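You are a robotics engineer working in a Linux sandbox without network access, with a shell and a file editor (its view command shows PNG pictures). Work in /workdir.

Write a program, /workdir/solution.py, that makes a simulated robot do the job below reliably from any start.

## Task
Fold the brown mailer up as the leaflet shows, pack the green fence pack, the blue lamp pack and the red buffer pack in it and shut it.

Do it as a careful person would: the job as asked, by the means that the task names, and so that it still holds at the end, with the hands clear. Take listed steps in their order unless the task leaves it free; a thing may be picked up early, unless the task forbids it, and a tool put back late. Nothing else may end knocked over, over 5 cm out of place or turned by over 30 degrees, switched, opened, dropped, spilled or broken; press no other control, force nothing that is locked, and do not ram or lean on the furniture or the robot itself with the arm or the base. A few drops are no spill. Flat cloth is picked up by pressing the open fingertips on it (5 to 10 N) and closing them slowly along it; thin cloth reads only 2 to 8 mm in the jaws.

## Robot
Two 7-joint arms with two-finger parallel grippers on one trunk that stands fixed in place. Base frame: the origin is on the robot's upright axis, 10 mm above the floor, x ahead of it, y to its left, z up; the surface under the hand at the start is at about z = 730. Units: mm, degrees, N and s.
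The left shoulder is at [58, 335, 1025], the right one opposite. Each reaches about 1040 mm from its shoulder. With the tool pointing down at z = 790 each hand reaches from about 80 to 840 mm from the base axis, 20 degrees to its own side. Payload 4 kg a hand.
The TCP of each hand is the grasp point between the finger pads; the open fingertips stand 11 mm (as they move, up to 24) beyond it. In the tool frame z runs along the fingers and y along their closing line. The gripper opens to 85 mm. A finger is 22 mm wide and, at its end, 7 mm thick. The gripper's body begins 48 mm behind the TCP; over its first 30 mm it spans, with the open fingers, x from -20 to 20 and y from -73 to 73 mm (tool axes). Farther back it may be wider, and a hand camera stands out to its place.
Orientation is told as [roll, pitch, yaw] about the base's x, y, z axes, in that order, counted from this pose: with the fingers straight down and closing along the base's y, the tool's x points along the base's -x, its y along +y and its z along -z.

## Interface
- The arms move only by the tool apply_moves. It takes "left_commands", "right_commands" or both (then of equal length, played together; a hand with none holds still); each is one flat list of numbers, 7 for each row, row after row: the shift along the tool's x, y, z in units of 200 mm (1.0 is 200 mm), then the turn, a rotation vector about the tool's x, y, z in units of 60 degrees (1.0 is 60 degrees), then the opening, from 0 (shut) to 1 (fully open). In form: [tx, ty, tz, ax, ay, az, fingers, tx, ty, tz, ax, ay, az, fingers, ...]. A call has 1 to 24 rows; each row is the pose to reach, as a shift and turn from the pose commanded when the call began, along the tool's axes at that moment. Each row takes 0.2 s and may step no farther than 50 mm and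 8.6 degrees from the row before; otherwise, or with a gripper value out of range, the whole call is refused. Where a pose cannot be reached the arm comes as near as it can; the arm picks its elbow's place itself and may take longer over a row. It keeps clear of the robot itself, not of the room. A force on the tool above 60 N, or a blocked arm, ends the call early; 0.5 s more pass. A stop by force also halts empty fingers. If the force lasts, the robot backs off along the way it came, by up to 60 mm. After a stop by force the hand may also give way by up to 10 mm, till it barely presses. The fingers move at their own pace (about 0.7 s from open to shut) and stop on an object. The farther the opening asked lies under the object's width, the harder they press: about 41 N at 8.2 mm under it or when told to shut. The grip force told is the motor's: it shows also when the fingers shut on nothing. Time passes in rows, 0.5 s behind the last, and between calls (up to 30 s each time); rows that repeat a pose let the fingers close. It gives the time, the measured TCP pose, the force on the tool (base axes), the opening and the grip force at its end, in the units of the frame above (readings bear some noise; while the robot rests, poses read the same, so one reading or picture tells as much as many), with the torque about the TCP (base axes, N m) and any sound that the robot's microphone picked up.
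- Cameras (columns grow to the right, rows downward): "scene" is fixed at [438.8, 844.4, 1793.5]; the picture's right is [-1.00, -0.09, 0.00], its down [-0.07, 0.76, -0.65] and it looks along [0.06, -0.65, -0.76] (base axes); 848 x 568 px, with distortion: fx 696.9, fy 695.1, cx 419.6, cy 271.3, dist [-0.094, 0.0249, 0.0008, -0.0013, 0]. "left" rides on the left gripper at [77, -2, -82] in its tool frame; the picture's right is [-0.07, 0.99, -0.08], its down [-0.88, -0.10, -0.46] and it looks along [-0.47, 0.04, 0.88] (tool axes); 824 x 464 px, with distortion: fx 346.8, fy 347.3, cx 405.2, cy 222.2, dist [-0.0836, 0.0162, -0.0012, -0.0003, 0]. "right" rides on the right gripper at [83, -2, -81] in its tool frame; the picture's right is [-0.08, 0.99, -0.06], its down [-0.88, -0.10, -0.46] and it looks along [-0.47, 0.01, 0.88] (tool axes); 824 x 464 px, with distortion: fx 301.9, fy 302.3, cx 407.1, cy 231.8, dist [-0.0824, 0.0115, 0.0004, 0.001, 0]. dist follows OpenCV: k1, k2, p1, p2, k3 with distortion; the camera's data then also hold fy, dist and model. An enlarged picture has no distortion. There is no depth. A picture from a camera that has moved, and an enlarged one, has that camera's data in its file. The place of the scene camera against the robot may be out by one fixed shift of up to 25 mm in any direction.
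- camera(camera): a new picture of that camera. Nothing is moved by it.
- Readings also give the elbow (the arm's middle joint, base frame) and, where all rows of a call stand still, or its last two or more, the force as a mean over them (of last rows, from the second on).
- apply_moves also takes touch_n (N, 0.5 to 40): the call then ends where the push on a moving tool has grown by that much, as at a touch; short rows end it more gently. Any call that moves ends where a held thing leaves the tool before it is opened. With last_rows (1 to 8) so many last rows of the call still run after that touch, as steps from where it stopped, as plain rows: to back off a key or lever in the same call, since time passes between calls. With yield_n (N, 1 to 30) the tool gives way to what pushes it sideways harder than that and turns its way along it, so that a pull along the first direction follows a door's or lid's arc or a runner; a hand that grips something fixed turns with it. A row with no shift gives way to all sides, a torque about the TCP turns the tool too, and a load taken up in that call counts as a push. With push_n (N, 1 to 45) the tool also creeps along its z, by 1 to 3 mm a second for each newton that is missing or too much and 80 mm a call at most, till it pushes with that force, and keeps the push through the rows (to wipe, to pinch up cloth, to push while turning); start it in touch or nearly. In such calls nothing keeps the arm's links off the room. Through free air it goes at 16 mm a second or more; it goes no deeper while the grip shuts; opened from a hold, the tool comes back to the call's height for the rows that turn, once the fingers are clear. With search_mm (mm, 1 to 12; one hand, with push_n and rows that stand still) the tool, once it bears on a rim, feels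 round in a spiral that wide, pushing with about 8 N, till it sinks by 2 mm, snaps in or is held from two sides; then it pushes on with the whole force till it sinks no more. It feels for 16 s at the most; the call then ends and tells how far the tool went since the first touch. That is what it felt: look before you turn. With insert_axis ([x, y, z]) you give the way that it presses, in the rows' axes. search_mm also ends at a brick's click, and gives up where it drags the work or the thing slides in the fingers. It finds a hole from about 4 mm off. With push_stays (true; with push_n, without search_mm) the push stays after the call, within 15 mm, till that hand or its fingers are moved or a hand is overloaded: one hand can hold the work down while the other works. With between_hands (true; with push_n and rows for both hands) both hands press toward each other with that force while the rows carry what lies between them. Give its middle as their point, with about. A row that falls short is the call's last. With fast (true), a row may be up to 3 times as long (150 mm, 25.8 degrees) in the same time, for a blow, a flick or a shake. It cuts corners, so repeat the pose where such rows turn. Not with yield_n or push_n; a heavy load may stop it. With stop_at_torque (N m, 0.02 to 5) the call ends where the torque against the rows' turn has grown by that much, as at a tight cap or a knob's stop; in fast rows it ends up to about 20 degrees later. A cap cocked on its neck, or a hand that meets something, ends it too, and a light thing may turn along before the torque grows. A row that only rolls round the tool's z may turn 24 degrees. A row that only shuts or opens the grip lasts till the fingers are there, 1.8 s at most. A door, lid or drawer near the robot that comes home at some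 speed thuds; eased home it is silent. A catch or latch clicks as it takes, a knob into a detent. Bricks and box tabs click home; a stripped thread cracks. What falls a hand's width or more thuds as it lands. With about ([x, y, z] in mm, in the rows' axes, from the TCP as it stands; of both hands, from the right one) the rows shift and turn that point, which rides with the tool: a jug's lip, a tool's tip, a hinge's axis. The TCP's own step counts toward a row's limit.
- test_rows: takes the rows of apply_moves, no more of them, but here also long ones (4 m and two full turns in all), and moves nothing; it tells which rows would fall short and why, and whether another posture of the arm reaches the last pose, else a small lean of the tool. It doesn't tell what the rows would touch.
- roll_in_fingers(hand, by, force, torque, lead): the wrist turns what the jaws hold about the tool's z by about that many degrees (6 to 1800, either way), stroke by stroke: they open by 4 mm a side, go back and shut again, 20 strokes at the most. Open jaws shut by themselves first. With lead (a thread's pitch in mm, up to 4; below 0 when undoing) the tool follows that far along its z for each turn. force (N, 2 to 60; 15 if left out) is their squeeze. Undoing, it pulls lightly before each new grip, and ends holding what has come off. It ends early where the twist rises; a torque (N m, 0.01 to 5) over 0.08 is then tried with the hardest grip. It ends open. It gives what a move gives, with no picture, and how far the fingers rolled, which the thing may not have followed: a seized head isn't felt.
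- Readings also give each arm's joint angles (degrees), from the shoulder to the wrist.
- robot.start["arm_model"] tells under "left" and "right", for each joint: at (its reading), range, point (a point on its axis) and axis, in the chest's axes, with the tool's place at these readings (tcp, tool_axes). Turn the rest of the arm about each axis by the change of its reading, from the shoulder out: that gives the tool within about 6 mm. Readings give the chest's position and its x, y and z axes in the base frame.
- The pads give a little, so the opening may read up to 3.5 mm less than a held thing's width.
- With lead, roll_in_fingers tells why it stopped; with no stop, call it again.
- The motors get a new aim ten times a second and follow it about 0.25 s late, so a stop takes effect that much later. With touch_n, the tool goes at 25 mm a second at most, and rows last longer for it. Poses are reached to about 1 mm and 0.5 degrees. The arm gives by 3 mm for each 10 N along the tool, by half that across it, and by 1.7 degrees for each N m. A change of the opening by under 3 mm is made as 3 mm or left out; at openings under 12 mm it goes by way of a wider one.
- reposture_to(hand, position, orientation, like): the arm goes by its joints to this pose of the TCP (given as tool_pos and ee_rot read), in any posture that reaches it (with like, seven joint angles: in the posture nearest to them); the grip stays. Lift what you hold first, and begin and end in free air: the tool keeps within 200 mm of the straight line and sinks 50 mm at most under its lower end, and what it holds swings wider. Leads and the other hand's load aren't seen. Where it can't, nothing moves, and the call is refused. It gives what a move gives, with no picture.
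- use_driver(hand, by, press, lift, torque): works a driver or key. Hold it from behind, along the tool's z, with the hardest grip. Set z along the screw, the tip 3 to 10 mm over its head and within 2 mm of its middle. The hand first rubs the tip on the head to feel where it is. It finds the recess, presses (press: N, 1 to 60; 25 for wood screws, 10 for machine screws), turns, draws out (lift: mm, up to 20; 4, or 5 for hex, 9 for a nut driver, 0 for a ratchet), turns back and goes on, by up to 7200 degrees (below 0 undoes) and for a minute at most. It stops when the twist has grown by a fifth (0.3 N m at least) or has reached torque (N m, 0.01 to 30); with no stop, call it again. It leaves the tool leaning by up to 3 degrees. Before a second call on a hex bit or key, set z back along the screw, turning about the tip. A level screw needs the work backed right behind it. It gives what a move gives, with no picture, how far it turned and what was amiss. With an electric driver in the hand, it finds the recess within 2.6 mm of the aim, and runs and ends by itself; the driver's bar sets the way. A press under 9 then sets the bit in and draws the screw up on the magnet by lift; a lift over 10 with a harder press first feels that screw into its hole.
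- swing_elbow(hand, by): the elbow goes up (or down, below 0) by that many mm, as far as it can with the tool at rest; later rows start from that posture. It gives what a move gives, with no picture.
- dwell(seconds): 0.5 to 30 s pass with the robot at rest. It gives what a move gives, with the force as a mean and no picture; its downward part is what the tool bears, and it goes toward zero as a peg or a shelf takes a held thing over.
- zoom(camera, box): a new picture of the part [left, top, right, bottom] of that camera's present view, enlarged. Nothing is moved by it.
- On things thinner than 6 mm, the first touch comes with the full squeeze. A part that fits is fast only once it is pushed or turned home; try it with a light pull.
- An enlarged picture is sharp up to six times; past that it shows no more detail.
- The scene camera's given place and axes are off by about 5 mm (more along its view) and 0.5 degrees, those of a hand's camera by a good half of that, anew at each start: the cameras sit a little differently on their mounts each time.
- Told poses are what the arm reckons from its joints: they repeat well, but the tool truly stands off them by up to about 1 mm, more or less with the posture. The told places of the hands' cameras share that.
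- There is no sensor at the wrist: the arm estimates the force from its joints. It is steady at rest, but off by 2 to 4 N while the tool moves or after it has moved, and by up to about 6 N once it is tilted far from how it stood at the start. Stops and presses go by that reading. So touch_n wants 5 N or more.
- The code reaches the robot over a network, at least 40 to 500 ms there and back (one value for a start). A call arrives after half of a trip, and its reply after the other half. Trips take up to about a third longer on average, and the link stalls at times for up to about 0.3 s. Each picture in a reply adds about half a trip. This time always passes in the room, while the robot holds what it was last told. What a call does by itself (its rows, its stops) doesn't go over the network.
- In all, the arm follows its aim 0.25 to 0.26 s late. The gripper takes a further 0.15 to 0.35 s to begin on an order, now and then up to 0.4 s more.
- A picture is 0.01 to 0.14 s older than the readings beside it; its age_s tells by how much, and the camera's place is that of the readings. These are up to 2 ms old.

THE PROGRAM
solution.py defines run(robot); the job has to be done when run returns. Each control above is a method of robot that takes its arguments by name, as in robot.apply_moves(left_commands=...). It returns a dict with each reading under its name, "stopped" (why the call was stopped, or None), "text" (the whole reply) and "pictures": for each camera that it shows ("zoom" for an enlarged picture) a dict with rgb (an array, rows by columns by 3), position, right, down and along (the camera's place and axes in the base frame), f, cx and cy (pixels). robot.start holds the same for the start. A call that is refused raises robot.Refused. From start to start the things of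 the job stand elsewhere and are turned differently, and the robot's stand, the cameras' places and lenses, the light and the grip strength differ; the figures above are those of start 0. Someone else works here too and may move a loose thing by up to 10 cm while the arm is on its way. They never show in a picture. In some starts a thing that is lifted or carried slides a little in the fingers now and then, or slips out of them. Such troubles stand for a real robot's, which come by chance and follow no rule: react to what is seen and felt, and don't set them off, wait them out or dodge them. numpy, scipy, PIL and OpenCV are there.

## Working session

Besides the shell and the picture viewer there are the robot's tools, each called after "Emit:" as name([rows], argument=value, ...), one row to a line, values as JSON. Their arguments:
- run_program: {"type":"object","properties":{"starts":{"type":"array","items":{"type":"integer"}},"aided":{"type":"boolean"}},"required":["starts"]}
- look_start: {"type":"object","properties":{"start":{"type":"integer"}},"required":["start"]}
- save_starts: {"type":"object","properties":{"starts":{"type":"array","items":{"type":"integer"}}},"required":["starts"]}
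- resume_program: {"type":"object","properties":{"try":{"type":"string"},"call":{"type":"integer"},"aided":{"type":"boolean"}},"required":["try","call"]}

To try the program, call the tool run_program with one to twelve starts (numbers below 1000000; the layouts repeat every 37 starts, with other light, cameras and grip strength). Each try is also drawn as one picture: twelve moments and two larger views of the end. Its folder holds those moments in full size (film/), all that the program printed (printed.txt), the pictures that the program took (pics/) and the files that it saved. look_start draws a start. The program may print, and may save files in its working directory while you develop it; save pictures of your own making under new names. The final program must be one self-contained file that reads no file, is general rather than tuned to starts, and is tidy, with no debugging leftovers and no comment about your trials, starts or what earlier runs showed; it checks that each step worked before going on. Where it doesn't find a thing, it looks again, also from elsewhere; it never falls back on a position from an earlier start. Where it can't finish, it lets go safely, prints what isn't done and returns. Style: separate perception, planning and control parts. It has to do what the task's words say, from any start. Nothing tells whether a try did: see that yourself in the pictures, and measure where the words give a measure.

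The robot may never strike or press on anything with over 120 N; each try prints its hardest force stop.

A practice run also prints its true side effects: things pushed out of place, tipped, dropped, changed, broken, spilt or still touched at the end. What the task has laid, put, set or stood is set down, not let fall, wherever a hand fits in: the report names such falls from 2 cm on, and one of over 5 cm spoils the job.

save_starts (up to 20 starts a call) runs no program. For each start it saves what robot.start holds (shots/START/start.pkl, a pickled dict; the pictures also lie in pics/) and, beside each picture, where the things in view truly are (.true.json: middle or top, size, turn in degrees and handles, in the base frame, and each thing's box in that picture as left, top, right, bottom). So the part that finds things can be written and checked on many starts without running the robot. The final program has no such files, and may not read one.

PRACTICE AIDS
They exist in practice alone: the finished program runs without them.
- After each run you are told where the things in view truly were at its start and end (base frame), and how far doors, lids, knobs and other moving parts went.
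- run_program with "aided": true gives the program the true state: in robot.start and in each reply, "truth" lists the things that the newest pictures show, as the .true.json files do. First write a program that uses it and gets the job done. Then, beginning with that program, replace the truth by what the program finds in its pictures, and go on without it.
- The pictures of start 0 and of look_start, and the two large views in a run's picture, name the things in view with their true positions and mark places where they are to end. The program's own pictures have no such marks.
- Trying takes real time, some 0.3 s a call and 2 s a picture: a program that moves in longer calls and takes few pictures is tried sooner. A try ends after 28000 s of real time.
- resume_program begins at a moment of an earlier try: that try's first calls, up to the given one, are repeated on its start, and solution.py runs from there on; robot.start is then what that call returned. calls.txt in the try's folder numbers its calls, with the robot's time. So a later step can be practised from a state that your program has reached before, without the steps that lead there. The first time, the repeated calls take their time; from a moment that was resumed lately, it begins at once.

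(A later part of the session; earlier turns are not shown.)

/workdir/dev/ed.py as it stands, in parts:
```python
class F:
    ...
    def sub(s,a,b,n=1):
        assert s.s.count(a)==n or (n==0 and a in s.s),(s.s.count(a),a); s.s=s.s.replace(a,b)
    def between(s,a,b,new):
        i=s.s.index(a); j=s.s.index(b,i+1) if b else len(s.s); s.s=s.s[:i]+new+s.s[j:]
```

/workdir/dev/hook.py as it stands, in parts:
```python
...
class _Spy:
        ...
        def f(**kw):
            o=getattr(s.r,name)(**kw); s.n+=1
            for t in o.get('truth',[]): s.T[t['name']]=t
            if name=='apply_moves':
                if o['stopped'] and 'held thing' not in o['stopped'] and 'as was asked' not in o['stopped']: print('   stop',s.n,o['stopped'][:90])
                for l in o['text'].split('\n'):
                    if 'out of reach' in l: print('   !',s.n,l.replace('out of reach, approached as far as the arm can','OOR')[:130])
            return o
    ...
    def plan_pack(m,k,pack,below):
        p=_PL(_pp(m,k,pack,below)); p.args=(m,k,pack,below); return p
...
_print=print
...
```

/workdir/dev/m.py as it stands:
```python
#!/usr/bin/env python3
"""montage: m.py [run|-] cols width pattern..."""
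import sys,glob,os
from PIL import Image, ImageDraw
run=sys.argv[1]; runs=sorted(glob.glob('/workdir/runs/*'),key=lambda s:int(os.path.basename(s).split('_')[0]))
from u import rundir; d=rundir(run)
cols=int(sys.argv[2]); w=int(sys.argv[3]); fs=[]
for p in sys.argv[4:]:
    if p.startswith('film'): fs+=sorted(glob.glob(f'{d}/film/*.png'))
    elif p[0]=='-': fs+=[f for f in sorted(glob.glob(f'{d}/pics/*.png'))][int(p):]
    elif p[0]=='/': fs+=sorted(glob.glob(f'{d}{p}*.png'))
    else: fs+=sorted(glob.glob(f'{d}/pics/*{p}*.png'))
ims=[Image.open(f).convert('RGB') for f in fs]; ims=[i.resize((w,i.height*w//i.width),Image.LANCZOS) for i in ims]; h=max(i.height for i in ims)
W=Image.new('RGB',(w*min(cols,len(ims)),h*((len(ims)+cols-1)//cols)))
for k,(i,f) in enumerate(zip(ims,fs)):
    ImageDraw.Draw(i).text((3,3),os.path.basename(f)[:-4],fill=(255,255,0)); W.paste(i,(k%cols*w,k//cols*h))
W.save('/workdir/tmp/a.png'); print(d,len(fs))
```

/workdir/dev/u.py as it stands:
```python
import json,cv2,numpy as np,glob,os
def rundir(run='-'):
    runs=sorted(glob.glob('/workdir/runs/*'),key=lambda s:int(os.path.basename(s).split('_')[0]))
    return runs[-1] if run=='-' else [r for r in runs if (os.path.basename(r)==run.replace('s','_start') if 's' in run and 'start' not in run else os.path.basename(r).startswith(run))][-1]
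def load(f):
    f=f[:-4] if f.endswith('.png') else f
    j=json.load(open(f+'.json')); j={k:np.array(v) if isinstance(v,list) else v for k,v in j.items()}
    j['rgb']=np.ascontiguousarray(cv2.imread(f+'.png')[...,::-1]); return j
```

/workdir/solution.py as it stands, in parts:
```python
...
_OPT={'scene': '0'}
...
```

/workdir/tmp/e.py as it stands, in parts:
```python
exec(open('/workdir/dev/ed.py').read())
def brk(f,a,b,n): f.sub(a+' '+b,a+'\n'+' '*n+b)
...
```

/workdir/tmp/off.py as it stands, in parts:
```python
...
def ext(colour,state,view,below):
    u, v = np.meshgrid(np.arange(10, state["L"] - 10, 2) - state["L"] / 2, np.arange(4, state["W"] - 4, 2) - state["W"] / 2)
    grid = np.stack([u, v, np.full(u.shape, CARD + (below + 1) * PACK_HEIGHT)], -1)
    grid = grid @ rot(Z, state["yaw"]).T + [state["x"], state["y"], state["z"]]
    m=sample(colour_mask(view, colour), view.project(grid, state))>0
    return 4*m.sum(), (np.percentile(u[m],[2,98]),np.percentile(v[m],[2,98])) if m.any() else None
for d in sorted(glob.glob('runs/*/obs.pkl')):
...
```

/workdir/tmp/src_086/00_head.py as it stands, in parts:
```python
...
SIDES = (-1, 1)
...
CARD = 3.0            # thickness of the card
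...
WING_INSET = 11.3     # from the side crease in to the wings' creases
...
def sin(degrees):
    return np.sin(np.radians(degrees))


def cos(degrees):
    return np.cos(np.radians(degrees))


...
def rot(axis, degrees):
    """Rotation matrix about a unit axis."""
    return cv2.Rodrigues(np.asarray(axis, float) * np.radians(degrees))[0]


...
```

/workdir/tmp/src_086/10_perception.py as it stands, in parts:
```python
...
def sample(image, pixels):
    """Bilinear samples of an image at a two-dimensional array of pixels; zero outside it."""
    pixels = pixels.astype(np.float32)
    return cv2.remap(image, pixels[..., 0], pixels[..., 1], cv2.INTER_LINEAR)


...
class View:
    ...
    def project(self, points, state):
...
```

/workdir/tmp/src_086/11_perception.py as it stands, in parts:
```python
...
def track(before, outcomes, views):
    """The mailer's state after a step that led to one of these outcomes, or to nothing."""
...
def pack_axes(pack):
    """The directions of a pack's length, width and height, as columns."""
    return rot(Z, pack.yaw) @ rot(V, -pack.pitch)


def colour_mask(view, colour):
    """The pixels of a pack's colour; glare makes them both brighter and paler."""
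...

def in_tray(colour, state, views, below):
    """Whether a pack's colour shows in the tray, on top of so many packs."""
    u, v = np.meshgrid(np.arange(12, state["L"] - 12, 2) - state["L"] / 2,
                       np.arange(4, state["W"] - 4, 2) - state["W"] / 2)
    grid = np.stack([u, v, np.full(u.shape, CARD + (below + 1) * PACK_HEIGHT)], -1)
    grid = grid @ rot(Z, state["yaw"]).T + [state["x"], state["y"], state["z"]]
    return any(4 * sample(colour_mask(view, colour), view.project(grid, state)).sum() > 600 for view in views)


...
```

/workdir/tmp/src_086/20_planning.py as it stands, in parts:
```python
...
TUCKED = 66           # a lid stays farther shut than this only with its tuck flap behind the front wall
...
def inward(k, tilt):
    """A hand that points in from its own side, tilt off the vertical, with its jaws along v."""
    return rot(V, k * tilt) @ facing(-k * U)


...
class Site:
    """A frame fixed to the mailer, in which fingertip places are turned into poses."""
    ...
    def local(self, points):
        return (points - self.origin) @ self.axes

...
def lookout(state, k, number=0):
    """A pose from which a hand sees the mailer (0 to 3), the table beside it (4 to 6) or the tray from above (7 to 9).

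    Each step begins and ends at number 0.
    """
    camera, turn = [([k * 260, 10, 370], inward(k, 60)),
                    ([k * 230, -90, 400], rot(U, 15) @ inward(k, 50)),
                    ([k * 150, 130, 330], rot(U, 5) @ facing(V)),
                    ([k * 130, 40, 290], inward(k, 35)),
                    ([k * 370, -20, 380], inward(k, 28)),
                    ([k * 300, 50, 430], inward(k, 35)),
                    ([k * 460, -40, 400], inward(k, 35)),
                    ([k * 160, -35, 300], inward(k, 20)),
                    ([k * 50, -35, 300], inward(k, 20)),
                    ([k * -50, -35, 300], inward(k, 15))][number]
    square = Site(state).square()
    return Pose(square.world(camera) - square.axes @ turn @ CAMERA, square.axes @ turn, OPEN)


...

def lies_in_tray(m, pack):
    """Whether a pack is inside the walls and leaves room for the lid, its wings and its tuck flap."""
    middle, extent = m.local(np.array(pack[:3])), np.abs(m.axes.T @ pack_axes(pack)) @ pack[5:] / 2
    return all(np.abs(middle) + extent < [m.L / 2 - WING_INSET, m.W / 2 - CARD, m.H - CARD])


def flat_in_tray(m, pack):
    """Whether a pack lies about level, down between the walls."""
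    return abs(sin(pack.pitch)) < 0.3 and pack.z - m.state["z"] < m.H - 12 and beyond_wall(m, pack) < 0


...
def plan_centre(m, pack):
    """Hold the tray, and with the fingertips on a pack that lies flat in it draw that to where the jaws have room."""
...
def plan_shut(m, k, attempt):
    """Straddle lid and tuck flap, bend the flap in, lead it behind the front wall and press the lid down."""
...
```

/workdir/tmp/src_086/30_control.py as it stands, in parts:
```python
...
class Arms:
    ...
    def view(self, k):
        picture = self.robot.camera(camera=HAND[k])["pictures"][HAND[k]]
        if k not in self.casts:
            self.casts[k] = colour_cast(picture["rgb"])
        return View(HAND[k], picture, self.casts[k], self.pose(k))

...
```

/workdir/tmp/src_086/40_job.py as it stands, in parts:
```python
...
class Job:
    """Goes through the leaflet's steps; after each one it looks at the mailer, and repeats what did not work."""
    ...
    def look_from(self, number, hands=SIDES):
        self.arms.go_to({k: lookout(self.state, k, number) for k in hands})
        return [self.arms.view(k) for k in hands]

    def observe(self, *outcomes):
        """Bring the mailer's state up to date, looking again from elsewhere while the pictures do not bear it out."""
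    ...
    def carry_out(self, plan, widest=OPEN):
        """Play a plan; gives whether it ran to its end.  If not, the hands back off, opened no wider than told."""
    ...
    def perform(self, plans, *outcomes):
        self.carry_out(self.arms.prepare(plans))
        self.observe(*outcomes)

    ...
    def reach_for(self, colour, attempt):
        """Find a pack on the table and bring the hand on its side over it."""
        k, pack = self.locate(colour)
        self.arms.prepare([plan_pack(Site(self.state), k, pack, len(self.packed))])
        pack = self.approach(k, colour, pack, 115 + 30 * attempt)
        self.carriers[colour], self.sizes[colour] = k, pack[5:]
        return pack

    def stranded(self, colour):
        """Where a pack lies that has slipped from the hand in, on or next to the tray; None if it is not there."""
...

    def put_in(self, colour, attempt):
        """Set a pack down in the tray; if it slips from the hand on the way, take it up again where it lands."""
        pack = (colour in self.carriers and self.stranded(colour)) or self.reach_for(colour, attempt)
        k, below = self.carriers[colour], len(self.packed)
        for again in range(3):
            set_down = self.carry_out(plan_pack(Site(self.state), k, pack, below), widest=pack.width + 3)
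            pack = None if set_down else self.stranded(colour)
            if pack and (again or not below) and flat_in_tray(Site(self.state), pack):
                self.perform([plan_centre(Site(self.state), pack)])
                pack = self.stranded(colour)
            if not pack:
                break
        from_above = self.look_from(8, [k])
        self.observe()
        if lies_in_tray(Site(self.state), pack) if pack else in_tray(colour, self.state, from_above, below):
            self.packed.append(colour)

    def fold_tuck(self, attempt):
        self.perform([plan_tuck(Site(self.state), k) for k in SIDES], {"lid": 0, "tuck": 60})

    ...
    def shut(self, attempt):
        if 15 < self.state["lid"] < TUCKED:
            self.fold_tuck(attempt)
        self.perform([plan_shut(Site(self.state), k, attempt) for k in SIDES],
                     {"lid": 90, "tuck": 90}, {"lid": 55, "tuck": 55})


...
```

```bash
cd /workdir && cat dev/ed.py && python3 - <<'E'
exec(open('/workdir/dev/ed.py').read())
with F('11') as f:
    f.sub('''def in_tray(colour, state, views, below):
    """Whether a pack's colour shows in the tray, on top of so many packs."""
''','''def colour_reach(colour, state, view, below):
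    """How far out (u, v, z) a pack's colour shows in the tray, on top of so many packs; endless if it is not there."""
''')
    f.sub('''    grid = grid @ rot(Z, state["yaw"]).T + [state["x"], state["y"], state["z"]]
    return any(4 * sample(colour_mask(view, colour), view.project(grid, state)).sum() > 600 for view in views)
''','''    pixels = view.project(grid @ rot(Z, state["yaw"]).T + [state["x"], state["y"], state["z"]], state)
    coloured = grid[sample(colour_mask(view, colour), pixels) > 0]
    return np.percentile(np.abs(coloured), 98, axis=0) if len(coloured) > 150 else np.full(3, np.inf)
''')
with F('20') as f:
    f.sub('''def lies_in_tray(m, pack):
    """Whether a pack is inside the walls and leaves room for the lid, its wings and its tuck flap."""
    middle, extent = m.local(np.array(pack[:3])), np.abs(m.axes.T @ pack_axes(pack)) @ pack[5:] / 2
    return all(np.abs(middle) + extent < [m.L / 2 - WING_INSET, m.W / 2 - CARD, m.H - CARD])
''','''def leaves_room(m, reach):
    """Whether a thing that reaches so far out (u, v, z) in the tray is clear of the wings, tuck flap and lid."""
    return all(reach < [m.L / 2 - WING_INSET - 10, m.W / 2 - 3 * CARD, m.H - CARD])


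def lies_in_tray(m, pack):
    return leaves_room(m, np.abs(m.local(np.array(pack[:3]))) + np.abs(m.axes.T @ pack_axes(pack)) @ pack[5:] / 2)
''')
    f.sub('''    Each step begins and ends at number 0.
''','''    Each step begins and ends at number 0.  Number 10 looks at the mailer's top from low down.
''')
    f.sub('''                    ([k * -50, -35, 300], inward(k, 15))][number]''','''                    ([k * -50, -35, 300], inward(k, 15)),
                    ([k * 290, -10, 260], inward(k, 72))][number]''')
with F('40') as f:
    s=open(glob.glob('/workdir/src/40*')[0]).read() if 'glob' in globals() else None
    a=s[s.index('    def put_in(self'):s.index('    def fold_tuck(self')]
    f.sub(a,'''    def stowed(self, colour, pack=None):
        """Whether a pack is in the tray and out of the lid's way, going by its colour unless its place is known."""
        (from_above,) = self.look_from(8, [self.carriers[colour]])
        self.observe()
        if pack:
            return lies_in_tray(Site(self.state), pack)
        return leaves_room(Site(self.state), colour_reach(colour, self.state, from_above, len(self.packed)))

    def stow(self, colour, pack):
        """Set a pack down in the tray's middle; if it slips or ends up elsewhere, take it up again where it lies."""
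        k, below = self.carriers[colour], len(self.packed)
        for again in range(3):
            set_down = self.carry_out(plan_pack(Site(self.state), k, pack, below), widest=pack.width + 3)
            if set_down and self.stowed(colour):
                return True
            pack = self.stranded(colour)
            if pack and (again or not below) and flat_in_tray(Site(self.state), pack):
                self.perform([plan_centre(Site(self.state), pack)])
                pack = self.stranded(colour)
            if not pack or (set_down and lies_in_tray(Site(self.state), pack) and not below):
                break
        return self.stowed(colour, pack)

    def put_in(self, colour, attempt):
        pack = (colour in self.carriers and self.stranded(colour)) or self.reach_for(colour, attempt)
        if self.stow(colour, pack):
            self.packed.append(colour)

''')
    f.sub('''        self.perform([plan_shut(Site(self.state), k, attempt) for k in SIDES],
                     {"lid": 90, "tuck": 90}, {"lid": 55, "tuck": 55})
''','''        tucked = [{"lid": lid, "tuck": 180 - lid} for lid in (90, 85, 80, 75)]
        self.perform([plan_shut(Site(self.state), k, attempt) for k in SIDES], *tucked, {"lid": 55, "tuck": 55})
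        if self.state["lid"] > TUCKED:
            # Only from low down does a lid that is barely ajar stand out against the table.
            self.state = track(self.state, tucked, self.look_from(10) + self.look_from(0))
''')
E
cat >> dev/hook.py <<'E'
if 'shift' in _OPT:
    _SHIFT=[float(x) for x in _OPT['shift'].split(',')]; _rf=Job.reach_for
    def _rf2(s,c,a):
        p=_rf(s,c,a); d=_SHIFT[len(s.packed)]; _SHIFT[len(s.packed)]=0
        return p._replace(x=p.x+d*cos(p.yaw),y=p.y+d*sin(p.yaw))
    Job.reach_for=_rf2
_cr=colour_reach
def colour_reach(*a):
    r=_cr(*a); _print(' reach',np.round(r[:2]),end=';'); return r
E
sed -i 's/^    _SHIFT=\[/    _SHIFT=[/' dev/hook.py; dev/mk from=088s28:12,081s1:12,081s77:12,081s78:12 shift=42,-36,30 scene=0
```

```text
class F:
    def __init__(s,f): s.f=f if '/' in f else __import__('glob').glob(f'/workdir/src/{f}*')[0]; s.s=open(s.f).read()
    def __enter__(s): return s
    def __exit__(s,t,*a):
        if t is None: open(s.f,'w').write(s.s)
    def sub(s,a,b,n=1):
        assert s.s.count(a)==n or (n==0 and a in s.s),(s.s.count(a),a); s.s=s.s.replace(a,b)
    def between(s,a,b,new):
        i=s.s.index(a); j=s.s.index(b,i+1) if b else len(s.s); s.s=s.s[:i]+new+s.s[j:]
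088_start28 call 232
081_start1 call 247
081_start77 call 264
081_start78 call 250Traceback (most recent call last):
  File "<stdin>", line 34, in <module>
AttributeError: 'NoneType' object has no attribute 'index'
```

```bash
cd /workdir && python3 - <<'E'
exec(open('/workdir/dev/ed.py').read())
with F('40') as f:
    f.between('    def put_in(self','    def fold_tuck(self','''    def stowed(self, colour, pack=None):
        """Whether a pack is in the tray and out of the lid's way, going by its colour unless its place is known."""
        (from_above,) = self.look_from(8, [self.carriers[colour]])
        self.observe()
        if pack:
            return lies_in_tray(Site(self.state), pack)
        return leaves_room(Site(self.state), colour_reach(colour, self.state, from_above, len(self.packed)))

    def stow(self, colour, pack):
        """Set a pack down in the tray's middle; if it slips or ends up elsewhere, take it up again where it lies."""
        k, below = self.carriers[colour], len(self.packed)
        for again in range(3):
            set_down = self.carry_out(plan_pack(Site(self.state), k, pack, below), widest=pack.width + 3)
            if set_down and self.stowed(colour):
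                return True
            pack = self.stranded(colour)
            if pack and (again or not below) and flat_in_tray(Site(self.state), pack):
                self.perform([plan_centre(Site(self.state), pack)])
                pack = self.stranded(colour)
            if not pack or (set_down and lies_in_tray(Site(self.state), pack)):
                break
        return self.stowed(colour, pack)

    def put_in(self, colour, attempt):
        pack = (colour in self.carriers and self.stranded(colour)) or self.reach_for(colour, attempt)
        if self.stow(colour, pack):
            self.packed.append(colour)

''')
    f.sub('''        self.perform([plan_shut(Site(self.state), k, attempt) for k in SIDES],
                     {"lid": 90, "tuck": 90}, {"lid": 55, "tuck": 55})
''','''        tucked = [{"lid": lid, "tuck": 180 - lid} for lid in (90, 85, 80, 75)]
        self.perform([plan_shut(Site(self.state), k, attempt) for k in SIDES], *tucked, {"lid": 55, "tuck": 55})
        if self.state["lid"] > TUCKED:
            # Only from low down does a lid that is barely ajar stand out against the table.
            self.state = track(self.state, tucked, self.look_from(10) + self.look_from(0))
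''')
E
cat >> dev/hook.py <<'E'
_sh=Job.shut
def _sh2(s,a):
    _sh(s,a); _print(' low lid=%.1f'%s.state['lid'],end=';')
Job.shut=_sh2
E
dev/mk from=088s28:12 shift=42,-36,30 scene=0
```

```text
088_start28 call 232
```

Emit:
resume_program(try="088_start28", call=232, aided=true)

```text
start 28: the program ran to its end; ended at 926 s after 200 calls; force stops 0; side effects: none; picture: runs/089_start28/film.png
truly, at the start (base frame, mm): brown mailer middle [567.0, 44.0, 748.0], turned -94.0 degrees; green fence pack middle [475.0, -337.0, 755.0], turned -72.0 degrees; brown mailer inside top [572.0, 44.0, 749.0], turned -94.0 degrees; blue lamp pack middle [507.0, 390.0, 754.0], turned -92.0 degrees; red buffer pack middle [628.0, 390.0, 754.0], turned -84.0 degrees; brown mailer left inner wall middle [584.0, 268.0, 748.0], turned to 0.0 degrees (shut 90.0, open 0.0); brown mailer left wall top middle [581.0, 229.0, 748.0], turned to 0.0 degrees (shut 90.0, open 0.0); brown mailer right wall top middle [553.0, -141.0, 748.0], turned to 0.0 degrees (shut 90.0, open 0.0); brown mailer right outer wall middle [556.0, -102.0, 748.0], turned to 0.0 degrees (shut 90.0, open 0.0); brown mailer left outer wall middle [578.0, 190.0, 748.0], turned to 0.0 degrees (shut 90.0, open 0.0); brown mailer right inner wall middle [551.0, -180.0, 748.0], turned to 0.0 degrees (shut 90.0, open 0.0); brown mailer right front ear middle [456.0, -85.0, 748.0], turned to -0.0 degrees (shut 90.0, open 0.0); brown mailer left front ear middle [476.0, 188.0, 748.0], turned to -0.0 degrees (shut 90.0, open 0.0); brown mailer right back ear middle [658.0, -100.0, 748.0], turned to 0.0 degrees (shut 90.0, open 0.0); brown mailer left back ear middle [679.0, 173.0, 748.0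], turned to 0.0 degrees (shut 90.0, open 0.0); blue plug middle [717.0, 412.0, 753.0], turned 72.0 degrees
truly, at the end (base frame, mm): brown mailer left wall top middle [502.0, 136.0, 819.0], turned to 93.3 degrees (shut 90.0, open 0.0); brown mailer right wall top middle [515.0, -78.0, 819.0], turned to 92.5 degrees (shut 90.0, open 0.0); brown mailer left outer wall middle [502.0, 139.0, 784.0], turned to 89.6 degrees (shut 90.0, open 0.0); brown mailer right outer wall middle [515.0, -82.0, 784.0], turned to 89.6 degrees (shut 90.0, open 0.0); brown mailer left lid wing middle [504.0, 127.0, 790.0], turned to 92.7 degrees (shut 90.0, open 0.0); brown mailer right lid wing middle [515.0, -68.0, 790.0], turned to 93.3 degrees (shut 90.0, open 0.0); brown mailer left inner wall middle [503.0, 132.0, 784.0], turned to 86.1 degrees (shut 90.0, open 0.0); brown mailer right inner wall middle [514.0, -74.0, 784.0], turned to 86.9 degrees (shut 90.0, open 0.0); brown mailer lid middle [509.0, 29.0, 817.0], turned to 90.9 degrees (shut 90.0, open 0.0); brown mailer back wall middle [575.0, 33.0, 784.0], turned to 91.1 degrees (shut 90.0, open 0.0); brown mailer front wall middle [441.0, 25.0, 783.0], turned to 89.3 degrees (shut 90.0, open 0.0); brown mailer tuck flap middle [444.0, 25.0, 782.0], turned to 88.7 degrees (shut 90.0, open 0.0); blue plug middle [717.0, 412.0, 753.0], turned 72.0 degrees; red plug middle [790.0, 439.0, 753.0], turned 80.0 degrees; yellow plug middle [761.0, 479.0, 753.0], turned 115.0 degrees; green t-shirt middle [679.0, -517.0, 778.0], its own corners (two of the hem, then the upper outer ends) [[758.0, -521.0, 748.0], [685.0, -521.0, 747.0], [642.0, -413.0, 747.0], [724.0, -599.0, 747.0]], the middle of its top edge [599.0, -484.0, 751.0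], 20% lying open
truly, parts that move: brown mailer left inner wall turns from 90 (shut) to 0 (open) degrees: 0 at the start, 0 to 100 on the way, 86.1 at the end; brown mailer left wall top turns from 90 (shut) to 0 (open) degrees: 0 at the start, 0 to 99.7 on the way, 93.3 at the end; brown mailer right wall top turns from 90 (shut) to 0 (open) degrees: 0 at the start, 0 to 99.4 on the way, 92.5 at the end; brown mailer right outer wall turns from 90 (shut) to 0 (open) degrees: 0 at the start, 0 to 90.3 on the way, 89.6 at the end; brown mailer left outer wall turns from 90 (shut) to 0 (open) degrees: 0 at the start, 0 to 90.3 on the way, 89.6 at the end; brown mailer right inner wall turns from 90 (shut) to 0 (open) degrees: 0 at the start, 0 to 100.1 on the way, 86.9 at the end; brown mailer right front ear turns from 90 (shut) to 0 (open) degrees: -0 at the start, -13.8 to 151.1 on the way, 89.6 at the end; brown mailer left front ear turns from 90 (shut) to 0 (open) degrees: -0 at the start, -13.8 to 152.4 on the way, 89.6 at the end
 12a@258 ; reach [98. 27.]; 12a@267 ; 12a@285 ; 12a@294 ; 12a@300 ; 13a@325 ; reach [86. 25.]; 14a@348 ; reach [66. 23.]; 15a@371 lid~-2 tuck=60 ; 16a@387 lw=93 ; 17a@404 rw=93 ; 18a@426 lid~118 tuck~90 ; low lid=106.1;The mailer is folded, packed and shut.
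```

```bash
cd /workdir && dev/t - 12 | cut -c1-170 | head -70; python3 dev/m.py 089s28 3 560 -9
```

```text
12 put the green pack in 0
234  G[364,-46,9]t0 B[-361,10,8]t0 R[-357,131,8]t0
239  R[365,-46,120]g85.0f[1,0,-1]
241  R[325,-57,34]g69.3f[1,0,1]
242  R[325,-57,10]g69.3f[0,1,1]
243  R[325,-58,5]g69.3f[1,1,2]
244  R[325,-58,6]g54.3/7f[0,2,-1]
245  R[325,-58,6]g53.9/14f[0,2,-1]
246  R[325,-58,6]g52.8/22f[0,2,-1]
247  R[325,-58,30]g52.8/22f[1,-1,-2] G[364,-46,33]t0
248  R[0,-8,104]g52.8/22f[2,0,-1] G[40,-9,107]t11
249  R[0,0,61]g52.8/22f[0,3,0] G[41,0,64]t0
250  R[0,0,9]g52.8/22f[1,1,2] G[41,0,12]t0
251  R[0,0,11]g63.6f[0,1,1]
252  R[0,0,32]g63.6f[0,0,-1]
253  R[210,-8,152]g19.6f[-2,1,1]
254  R[92,-37,186]g85.0f[2,0,0]
256 
259  R[3,-35,190]g85.0f[-2,1,-1]
261  R[91,-38,186]g85.0f[1,2,0]
263  R[201,-42,187]g85.0f[-1,2,0]
265 
268  R[202,-41,187]g85.0f[2,2,-1]
271  L[-148,10,101]g29.9f[2,1,1] R[202,-42,185]g85.0f[2,1,-1]
272  L[-118,10,75]g29.9f[3,0,1] R[201,-42,185]g85.0f[2,1,-1]
273  L[-119,10,60]g33.2/8f[2,2,20] R[202,-42,186]g85.0f[2,1,-1]
274  L[-119,10,60]g33.2/8f[2,2,20] R[66,-11,129]g0.0f[0,0,-2]
275  L[-119,10,60]g33.2/9f[2,2,20] R[30,4,34]g0.0f[0,0,1]
277  L[-119,10,60]g33.7/10f[2,2,22] R[30,4,25]g0.0f[-1,0,0]
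277  L[-119,10,60]g33.7/10f[2,2,22] R[30,4,25]g0.0f[-1,0,0]
278  L[-119,10,60]g33.7/9f[1,2,23] R[-12,7,33]g0.0f[0,1,-2] x=511 G[5,2,12]t0
279  L[-119,10,60]g33.7/10f[1,2,23] R[211,-15,139]g0.0f[0,1,0]
280  L[-118,10,66]g29.9f[2,1,0] R[211,-14,139]g0.0f[-1,2,0]
281  L[-118,10,87]g29.9f[3,1,1] R[211,-14,139]g0.0f[0,2,0]
282  L[-236,-32,214]g29.9f[2,2,1] R[211,-15,139]g0.0f[0,1,0]
283 
286  R[3,-34,189]g85.0f[0,-1,0]
288  R[92,-38,185]g84.7f[-1,1,0]
290  R[202,-42,184]g84.7f[-2,1,0]
292 
295  R[203,-42,184]g84.7f[0,2,1]
296  R[93,-39,184]g84.7f[1,0,-1]
298 
/workdir/runs/089_start28 9
```

View /workdir/tmp/a.png

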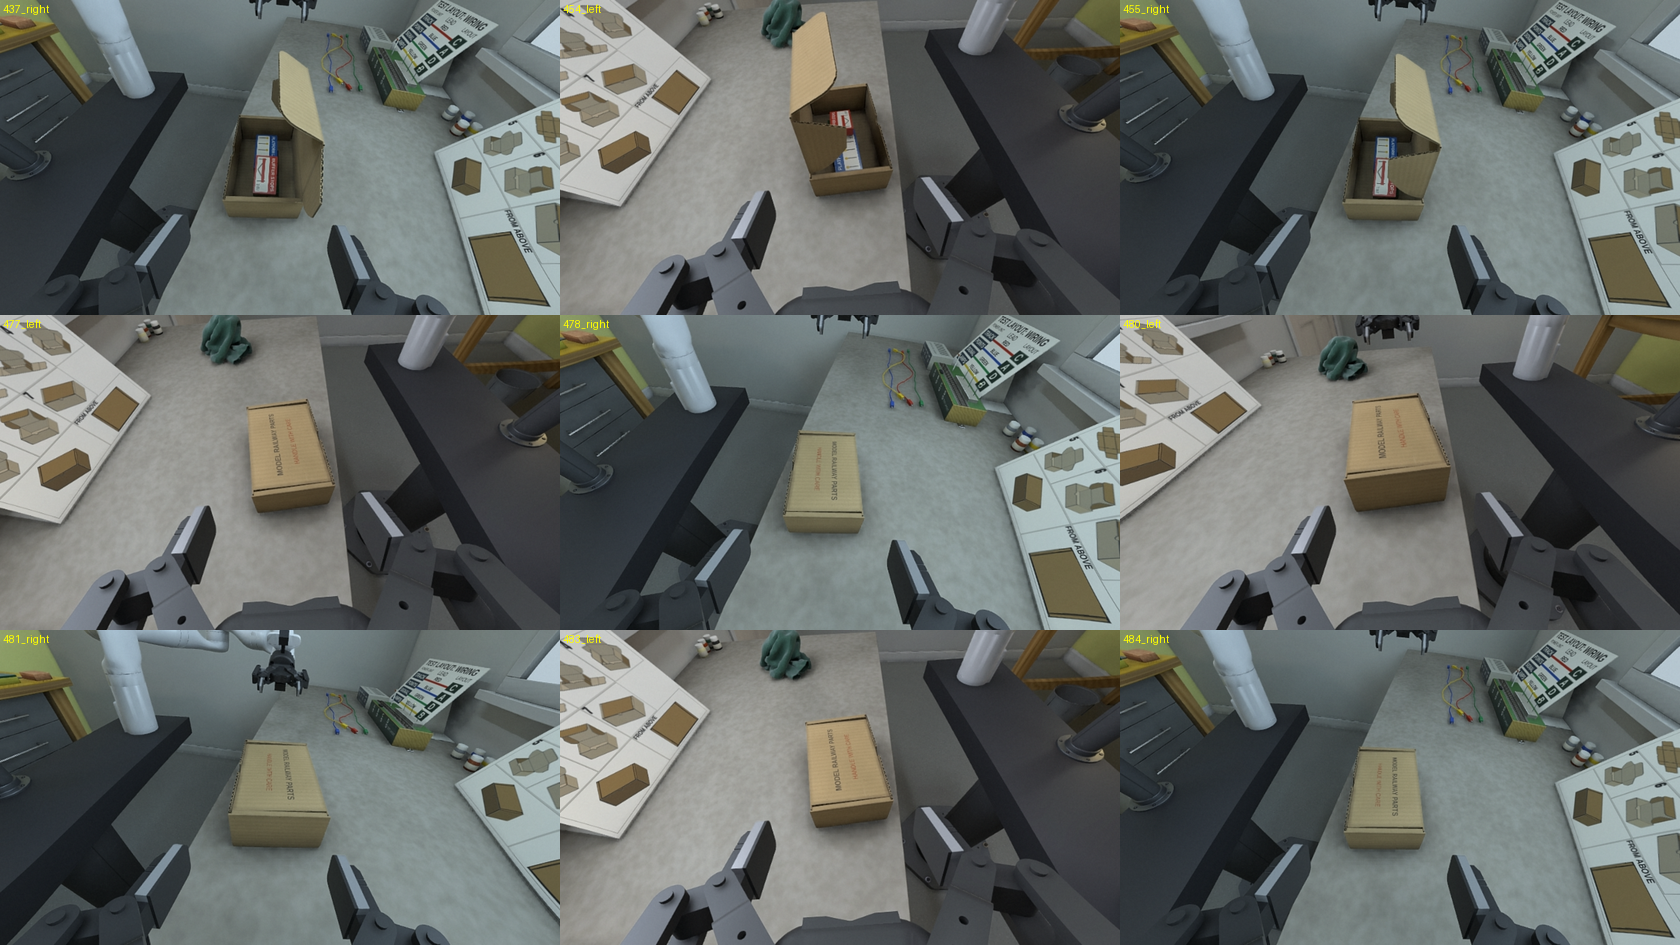

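```bash
cd /workdir && dev/mk from=081s1:12,081s78:12 shift=-30,38,34 scene=0
```

```text
081_start1 call 247
081_start78 call 250
```

Emit:
resume_program(try="081_start1", call=247, aided=true)

```text
start 1: the program ran to its end; ended at 1210 s after 278 calls; force stops 0; side effects: none; picture: runs/090_start1/film.png
truly, at the start (base frame, mm): brown mailer middle [547.0, 126.0, 746.0], turned -149.0 degrees; green fence pack middle [471.0, 398.0, 752.0], turned -43.0 degrees; brown mailer inside top [549.0, 122.0, 747.0], turned -149.0 degrees; blue lamp pack middle [534.0, -269.0, 752.0], turned 99.0 degrees; red buffer pack middle [347.0, 400.0, 752.0], turned 105.0 degrees; brown mailer left front ear middle [603.0, 277.0, 746.0], turned to -0.0 degrees (shut 90.0, open 0.0); brown mailer front wall middle [494.0, 212.0, 746.0], turned to 0.0 degrees (shut 90.0, open 0.0); red plug middle [571.0, 514.0, 751.0], turned 166.0 degrees; brown mailer right back ear middle [491.0, -25.0, 746.0], turned to 0.0 degrees (shut 90.0, open 0.0); blue plug middle [472.0, 531.0, 751.0], turned 123.0 degrees; brown mailer right lid wing middle [553.0, -106.0, 746.0], turned to 0.0 degrees (shut 90.0, open 0.0); yellow plug middle [528.0, 558.0, 751.0], turned -69.0 degrees; brown mailer right wall top middle [398.0, 35.0, 746.0], turned to 0.0 degrees (shut 90.0, open 0.0); brown mailer right inner wall middle [365.0, 15.0, 746.0], turned to -0.0 degrees (shut 90.0, open 0.0); brown mailer right outer wall middle [431.0, 55.0, 746.0], turned to -0.0 degrees (shut 90.0, open 0.0); brown mailer left outer wall middle [663.0, 197.0, 746.0], turned to 0.0 degrees (shut 90.0, open 0.0)
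truly, at the end (base frame, mm): brown mailer right wall top middle [509.0, -35.0, 816.0], turned to 93.6 degrees (shut 90.0, open 0.0); brown mailer left wall top middle [498.0, 159.0, 816.0], turned to 93.6 degrees (shut 90.0, open 0.0); brown mailer right outer wall middle [509.0, -39.0, 781.0], turned to 89.6 degrees (shut 90.0, open 0.0); brown mailer left outer wall middle [498.0, 162.0, 781.0], turned to 89.6 degrees (shut 90.0, open 0.0); brown mailer left lid wing middle [500.0, 150.0, 788.0], turned to 92.4 degrees (shut 90.0, open 0.0); brown mailer right lid wing middle [510.0, -25.0, 788.0], turned to 93.5 degrees (shut 90.0, open 0.0); brown mailer right inner wall middle [509.0, -31.0, 781.0], turned to 85.8 degrees (shut 90.0, open 0.0); brown mailer left inner wall middle [498.0, 155.0, 781.0], turned to 85.8 degrees (shut 90.0, open 0.0); brown mailer lid middle [504.0, 62.0, 814.0], turned to 91.0 degrees (shut 90.0, open 0.0); brown mailer back wall middle [568.0, 66.0, 781.0], turned to 91.1 degrees (shut 90.0, open 0.0); brown mailer front wall middle [437.0, 58.0, 781.0], turned to 89.3 degrees (shut 90.0, open 0.0); brown mailer tuck flap middle [440.0, 58.0, 780.0], turned to 88.7 degrees (shut 90.0, open 0.0); red plug middle [571.0, 514.0, 751.0], turned 166.0 degrees; blue plug middle [472.0, 531.0, 751.0], turned 123.0 degrees; yellow plug middle [528.0, 558.0, 751.0], turned -69.0 degrees; green plug middle [601.0, 577.0, 751.0], turned -147.0 degrees
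truly, parts that move: brown mailer left front ear turns from 90 (shut) to 0 (open) degrees: -0 at the start, -20.6 to 142.6 on the way, 89.6 at the end; brown mailer front wall turns from 90 (shut) to 0 (open) degrees: 0 at the start, 0 to 143.9 on the way, 89.3 at the end; brown mailer right back ear turns from 90 (shut) to 0 (open) degrees: 0 at the start, -13.8 to 149.6 on the way, 89.6 at the end; brown mailer right lid wing turns from 90 (shut) to 0 (open) degrees: 0 at the start, 0 to 156.8 on the way, 93.5 at the end; brown mailer right wall top turns from 90 (shut) to 0 (open) degrees: 0 at the start, 0 to 99.6 on the way, 93.6 at the end; brown mailer right inner wall turns from 90 (shut) to 0 (open) degrees: -0 at the start, -0 to 99.1 on the way, 85.8 at the end; brown mailer right outer wall turns from 90 (shut) to 0 (open) degrees: -0 at the start, -0 to 90.3 on the way, 89.6 at the end; brown mailer left outer wall turns from 90 (shut) to 0 (open) degrees: 0 at the start, 0 to 90.3 on the way, 89.6 at the end
 12a@271 ; reach [84. 26.]; 12a@280 ; 12a@298 ; 12a@307 ; 12a@313 ; 13a@337 ; reach [88. 26.]; 13a@346 ;  interrupted: the right hand does not hold what it should
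 13a@369 ; 13a@387 ; 13a@396 ; 13a@418 ; reach [50. 24.]; 14a@440 ; reach [44. 22.]; 15a@463 lid~-2 tuck=60 ; 16a@479 lw=93 ; 17a@496 rw=94 ; 18a@519 lid=91(+18) tuck=89 ; low lid=103.0;The mailer is folded, packed and shut.
```

Emit:
resume_program(try="081_start78", call=250, aided=true)

```text
start 78: the program ran to its end; ended at 949 s after 228 calls; force stops 0; side effects: none; picture: runs/091_start78/film.png
truly, at the start (base frame, mm): brown mailer middle [386.0, -65.0, 746.0], turned -79.0 degrees; green fence pack middle [320.0, 275.0, 753.0], turned -82.0 degrees; brown mailer inside top [391.0, -64.0, 748.0], turned -79.0 degrees; blue lamp pack middle [390.0, 289.0, 752.0], turned -79.0 degrees; red buffer pack middle [333.0, -420.0, 752.0], turned -64.0 degrees; brown mailer right back ear middle [511.0, -174.0, 746.0], turned to 0.0 degrees (shut 90.0, open 0.0); brown mailer right wall top middle [421.0, -238.0, 746.0], turned to 0.0 degrees (shut 90.0, open 0.0); brown mailer right outer wall middle [414.0, -201.0, 746.0], turned to 0.0 degrees (shut 90.0, open 0.0); brown mailer right inner wall middle [428.0, -274.0, 746.0], turned to 0.0 degrees (shut 90.0, open 0.0); brown mailer right lid wing middle [608.0, -142.0, 746.0], turned to 0.0 degrees (shut 90.0, open 0.0); brown mailer left back ear middle [459.0, 83.0, 746.0], turned to 0.0 degrees (shut 90.0, open 0.0); brown mailer left wall top middle [352.0, 107.0, 746.0], turned to 0.0 degrees (shut 90.0, open 0.0); brown mailer left inner wall middle [344.0, 143.0, 746.0], turned to 0.0 degrees (shut 90.0, open 0.0); brown mailer back wall middle [486.0, -45.0, 746.0], turned to -0.0 degrees (shut 90.0, open 0.0); brown mailer left outer wall middle [359.0, 71.0, 746.0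], turned to 0.0 degrees (shut 90.0, open 0.0); brown mailer left lid wing middle [561.0, 91.0, 746.0], turned to 0.0 degrees (shut 90.0, open 0.0)
truly, at the end (base frame, mm): brown mailer right wall top middle [490.0, -133.0, 814.0], turned to 92.9 degrees (shut 90.0, open 0.0); brown mailer left wall top middle [491.0, 70.0, 814.0], turned to 90.7 degrees (shut 90.0, open 0.0); brown mailer right outer wall middle [490.0, -137.0, 781.0], turned to 89.6 degrees (shut 90.0, open 0.0); brown mailer left outer wall middle [491.0, 73.0, 781.0], turned to 89.6 degrees (shut 90.0, open 0.0); brown mailer right lid wing middle [491.0, -124.0, 787.0], turned to 92.3 degrees (shut 90.0, open 0.0); brown mailer left lid wing middle [492.0, 60.0, 787.0], turned to 92.5 degrees (shut 90.0, open 0.0); brown mailer right inner wall middle [490.0, -129.0, 780.0], turned to 86.5 degrees (shut 90.0, open 0.0); brown mailer left inner wall middle [491.0, 66.0, 781.0], turned to 88.7 degrees (shut 90.0, open 0.0); brown mailer lid middle [491.0, -32.0, 812.0], turned to 90.9 degrees (shut 90.0, open 0.0); red plug middle [619.0, 314.0, 751.0], turned 3.0 degrees; blue plug middle [441.0, 362.0, 751.0], turned 63.0 degrees; green plug middle [579.0, 373.0, 751.0], turned 105.0 degrees; brown mailer back wall middle [558.0, -32.0, 780.0], turned to 91.1 degrees (shut 90.0, open 0.0); yellow plug middle [538.0, 404.0, 751.0], turned 73.0 degrees; brown mailer tuck flap middle [425.0, -32.0, 779.0], turned to 88.8 degrees (shut 90.0, open 0.0); brown mailer front wall middle [422.0, -32.0, 780.0], turned to 89.2 degrees (shut 90.0, open 0.0)
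truly, parts that move: brown mailer right back ear turns from 90 (shut) to 0 (open) degrees: 0 at the start, -7.5 to 151.3 on the way, 89.6 at the end; brown mailer right wall top turns from 90 (shut) to 0 (open) degrees: 0 at the start, 0 to 99.6 on the way, 92.9 at the end; brown mailer right outer wall turns from 90 (shut) to 0 (open) degrees: 0 at the start, 0 to 90.4 on the way, 89.6 at the end; brown mailer right inner wall turns from 90 (shut) to 0 (open) degrees: 0 at the start, -0.1 to 99.6 on the way, 86.5 at the end; brown mailer right lid wing turns from 90 (shut) to 0 (open) degrees: 0 at the start, 0 to 154.7 on the way, 92.3 at the end; brown mailer left back ear turns from 90 (shut) to 0 (open) degrees: 0 at the start, -7.5 to 148.9 on the way, 89.6 at the end; brown mailer left wall top turns from 90 (shut) to 0 (open) degrees: 0 at the start, -0.1 to 99.5 on the way, 90.7 at the end; brown mailer left inner wall turns from 90 (shut) to 0 (open) degrees: 0 at the start, 0 to 98.8 on the way, 88.7 at the end
 12a@275 ; reach [84. 26.]; 12a@284 ; 12a@302 ; 12a@311 ; 12a@317 ; 13a@341 ; reach [86. 24.]; 13a@350 ; 13a@372 ; reach [46. 24.]; 14a@396 ; reach [78. 26.]; 15a@419 lid~-2 tuck=60 ; 16a@434 lw=93 ; 17a@450 rw=92 ; 18a@472 lid=91(+20) tuck~90 ; low lid=104.0;The mailer is folded, packed and shut.
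```

```bash
cd /workdir && cat runs/087_start30/printed.txt | tail -12; grep -n -i "stop\|click\|thud" runs/087_start30/calls.txt | tail -12 | cut -c1-200; ls runs/087_start30/pics | tail -32 | grep png | tr '\n' ' '; dev/mk final; python3 dev/chk.py; wc -l solution.py; ls runs | sed 's/.*start//' | sort -nu | tr '\n' ' '; python3 dev/m.py 087s30 4 420 -16
```

```text
square the mailer up
lock one side wall
lock the other side wall
put the green pack in
put the blue pack in
put the red pack in
  interrupted: the left hand does not hold what it should
fold the tuck flap
fold the left wing
fold the right wing
shut the lid
The mailer is folded, packed and shut.
408_left.png 409_right.png 432_left.png 433_right.png 449_left.png 450_right.png 467_left.png 468_right.png 483_left.png 484_right.png 498_left.png 499_right.png 514_left.png 515_right.png 537_left.png 538_right.png 1704 solution.py
0 1 2 3 4 5 6 7 8 9 10 11 12 13 14 15 16 17 18 19 20 21 22 23 24 25 26 27 28 29 30 31 42 44 47 55 56 77 78 86 124 /workdir/runs/087_start30 16Traceback (most recent call last):
  File "/workdir/dev/chk.py", line 77, in <module>
    if 'r' in sys.argv[1]:
              ~~~~~~~~^^^
IndexError: list index out of range
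```

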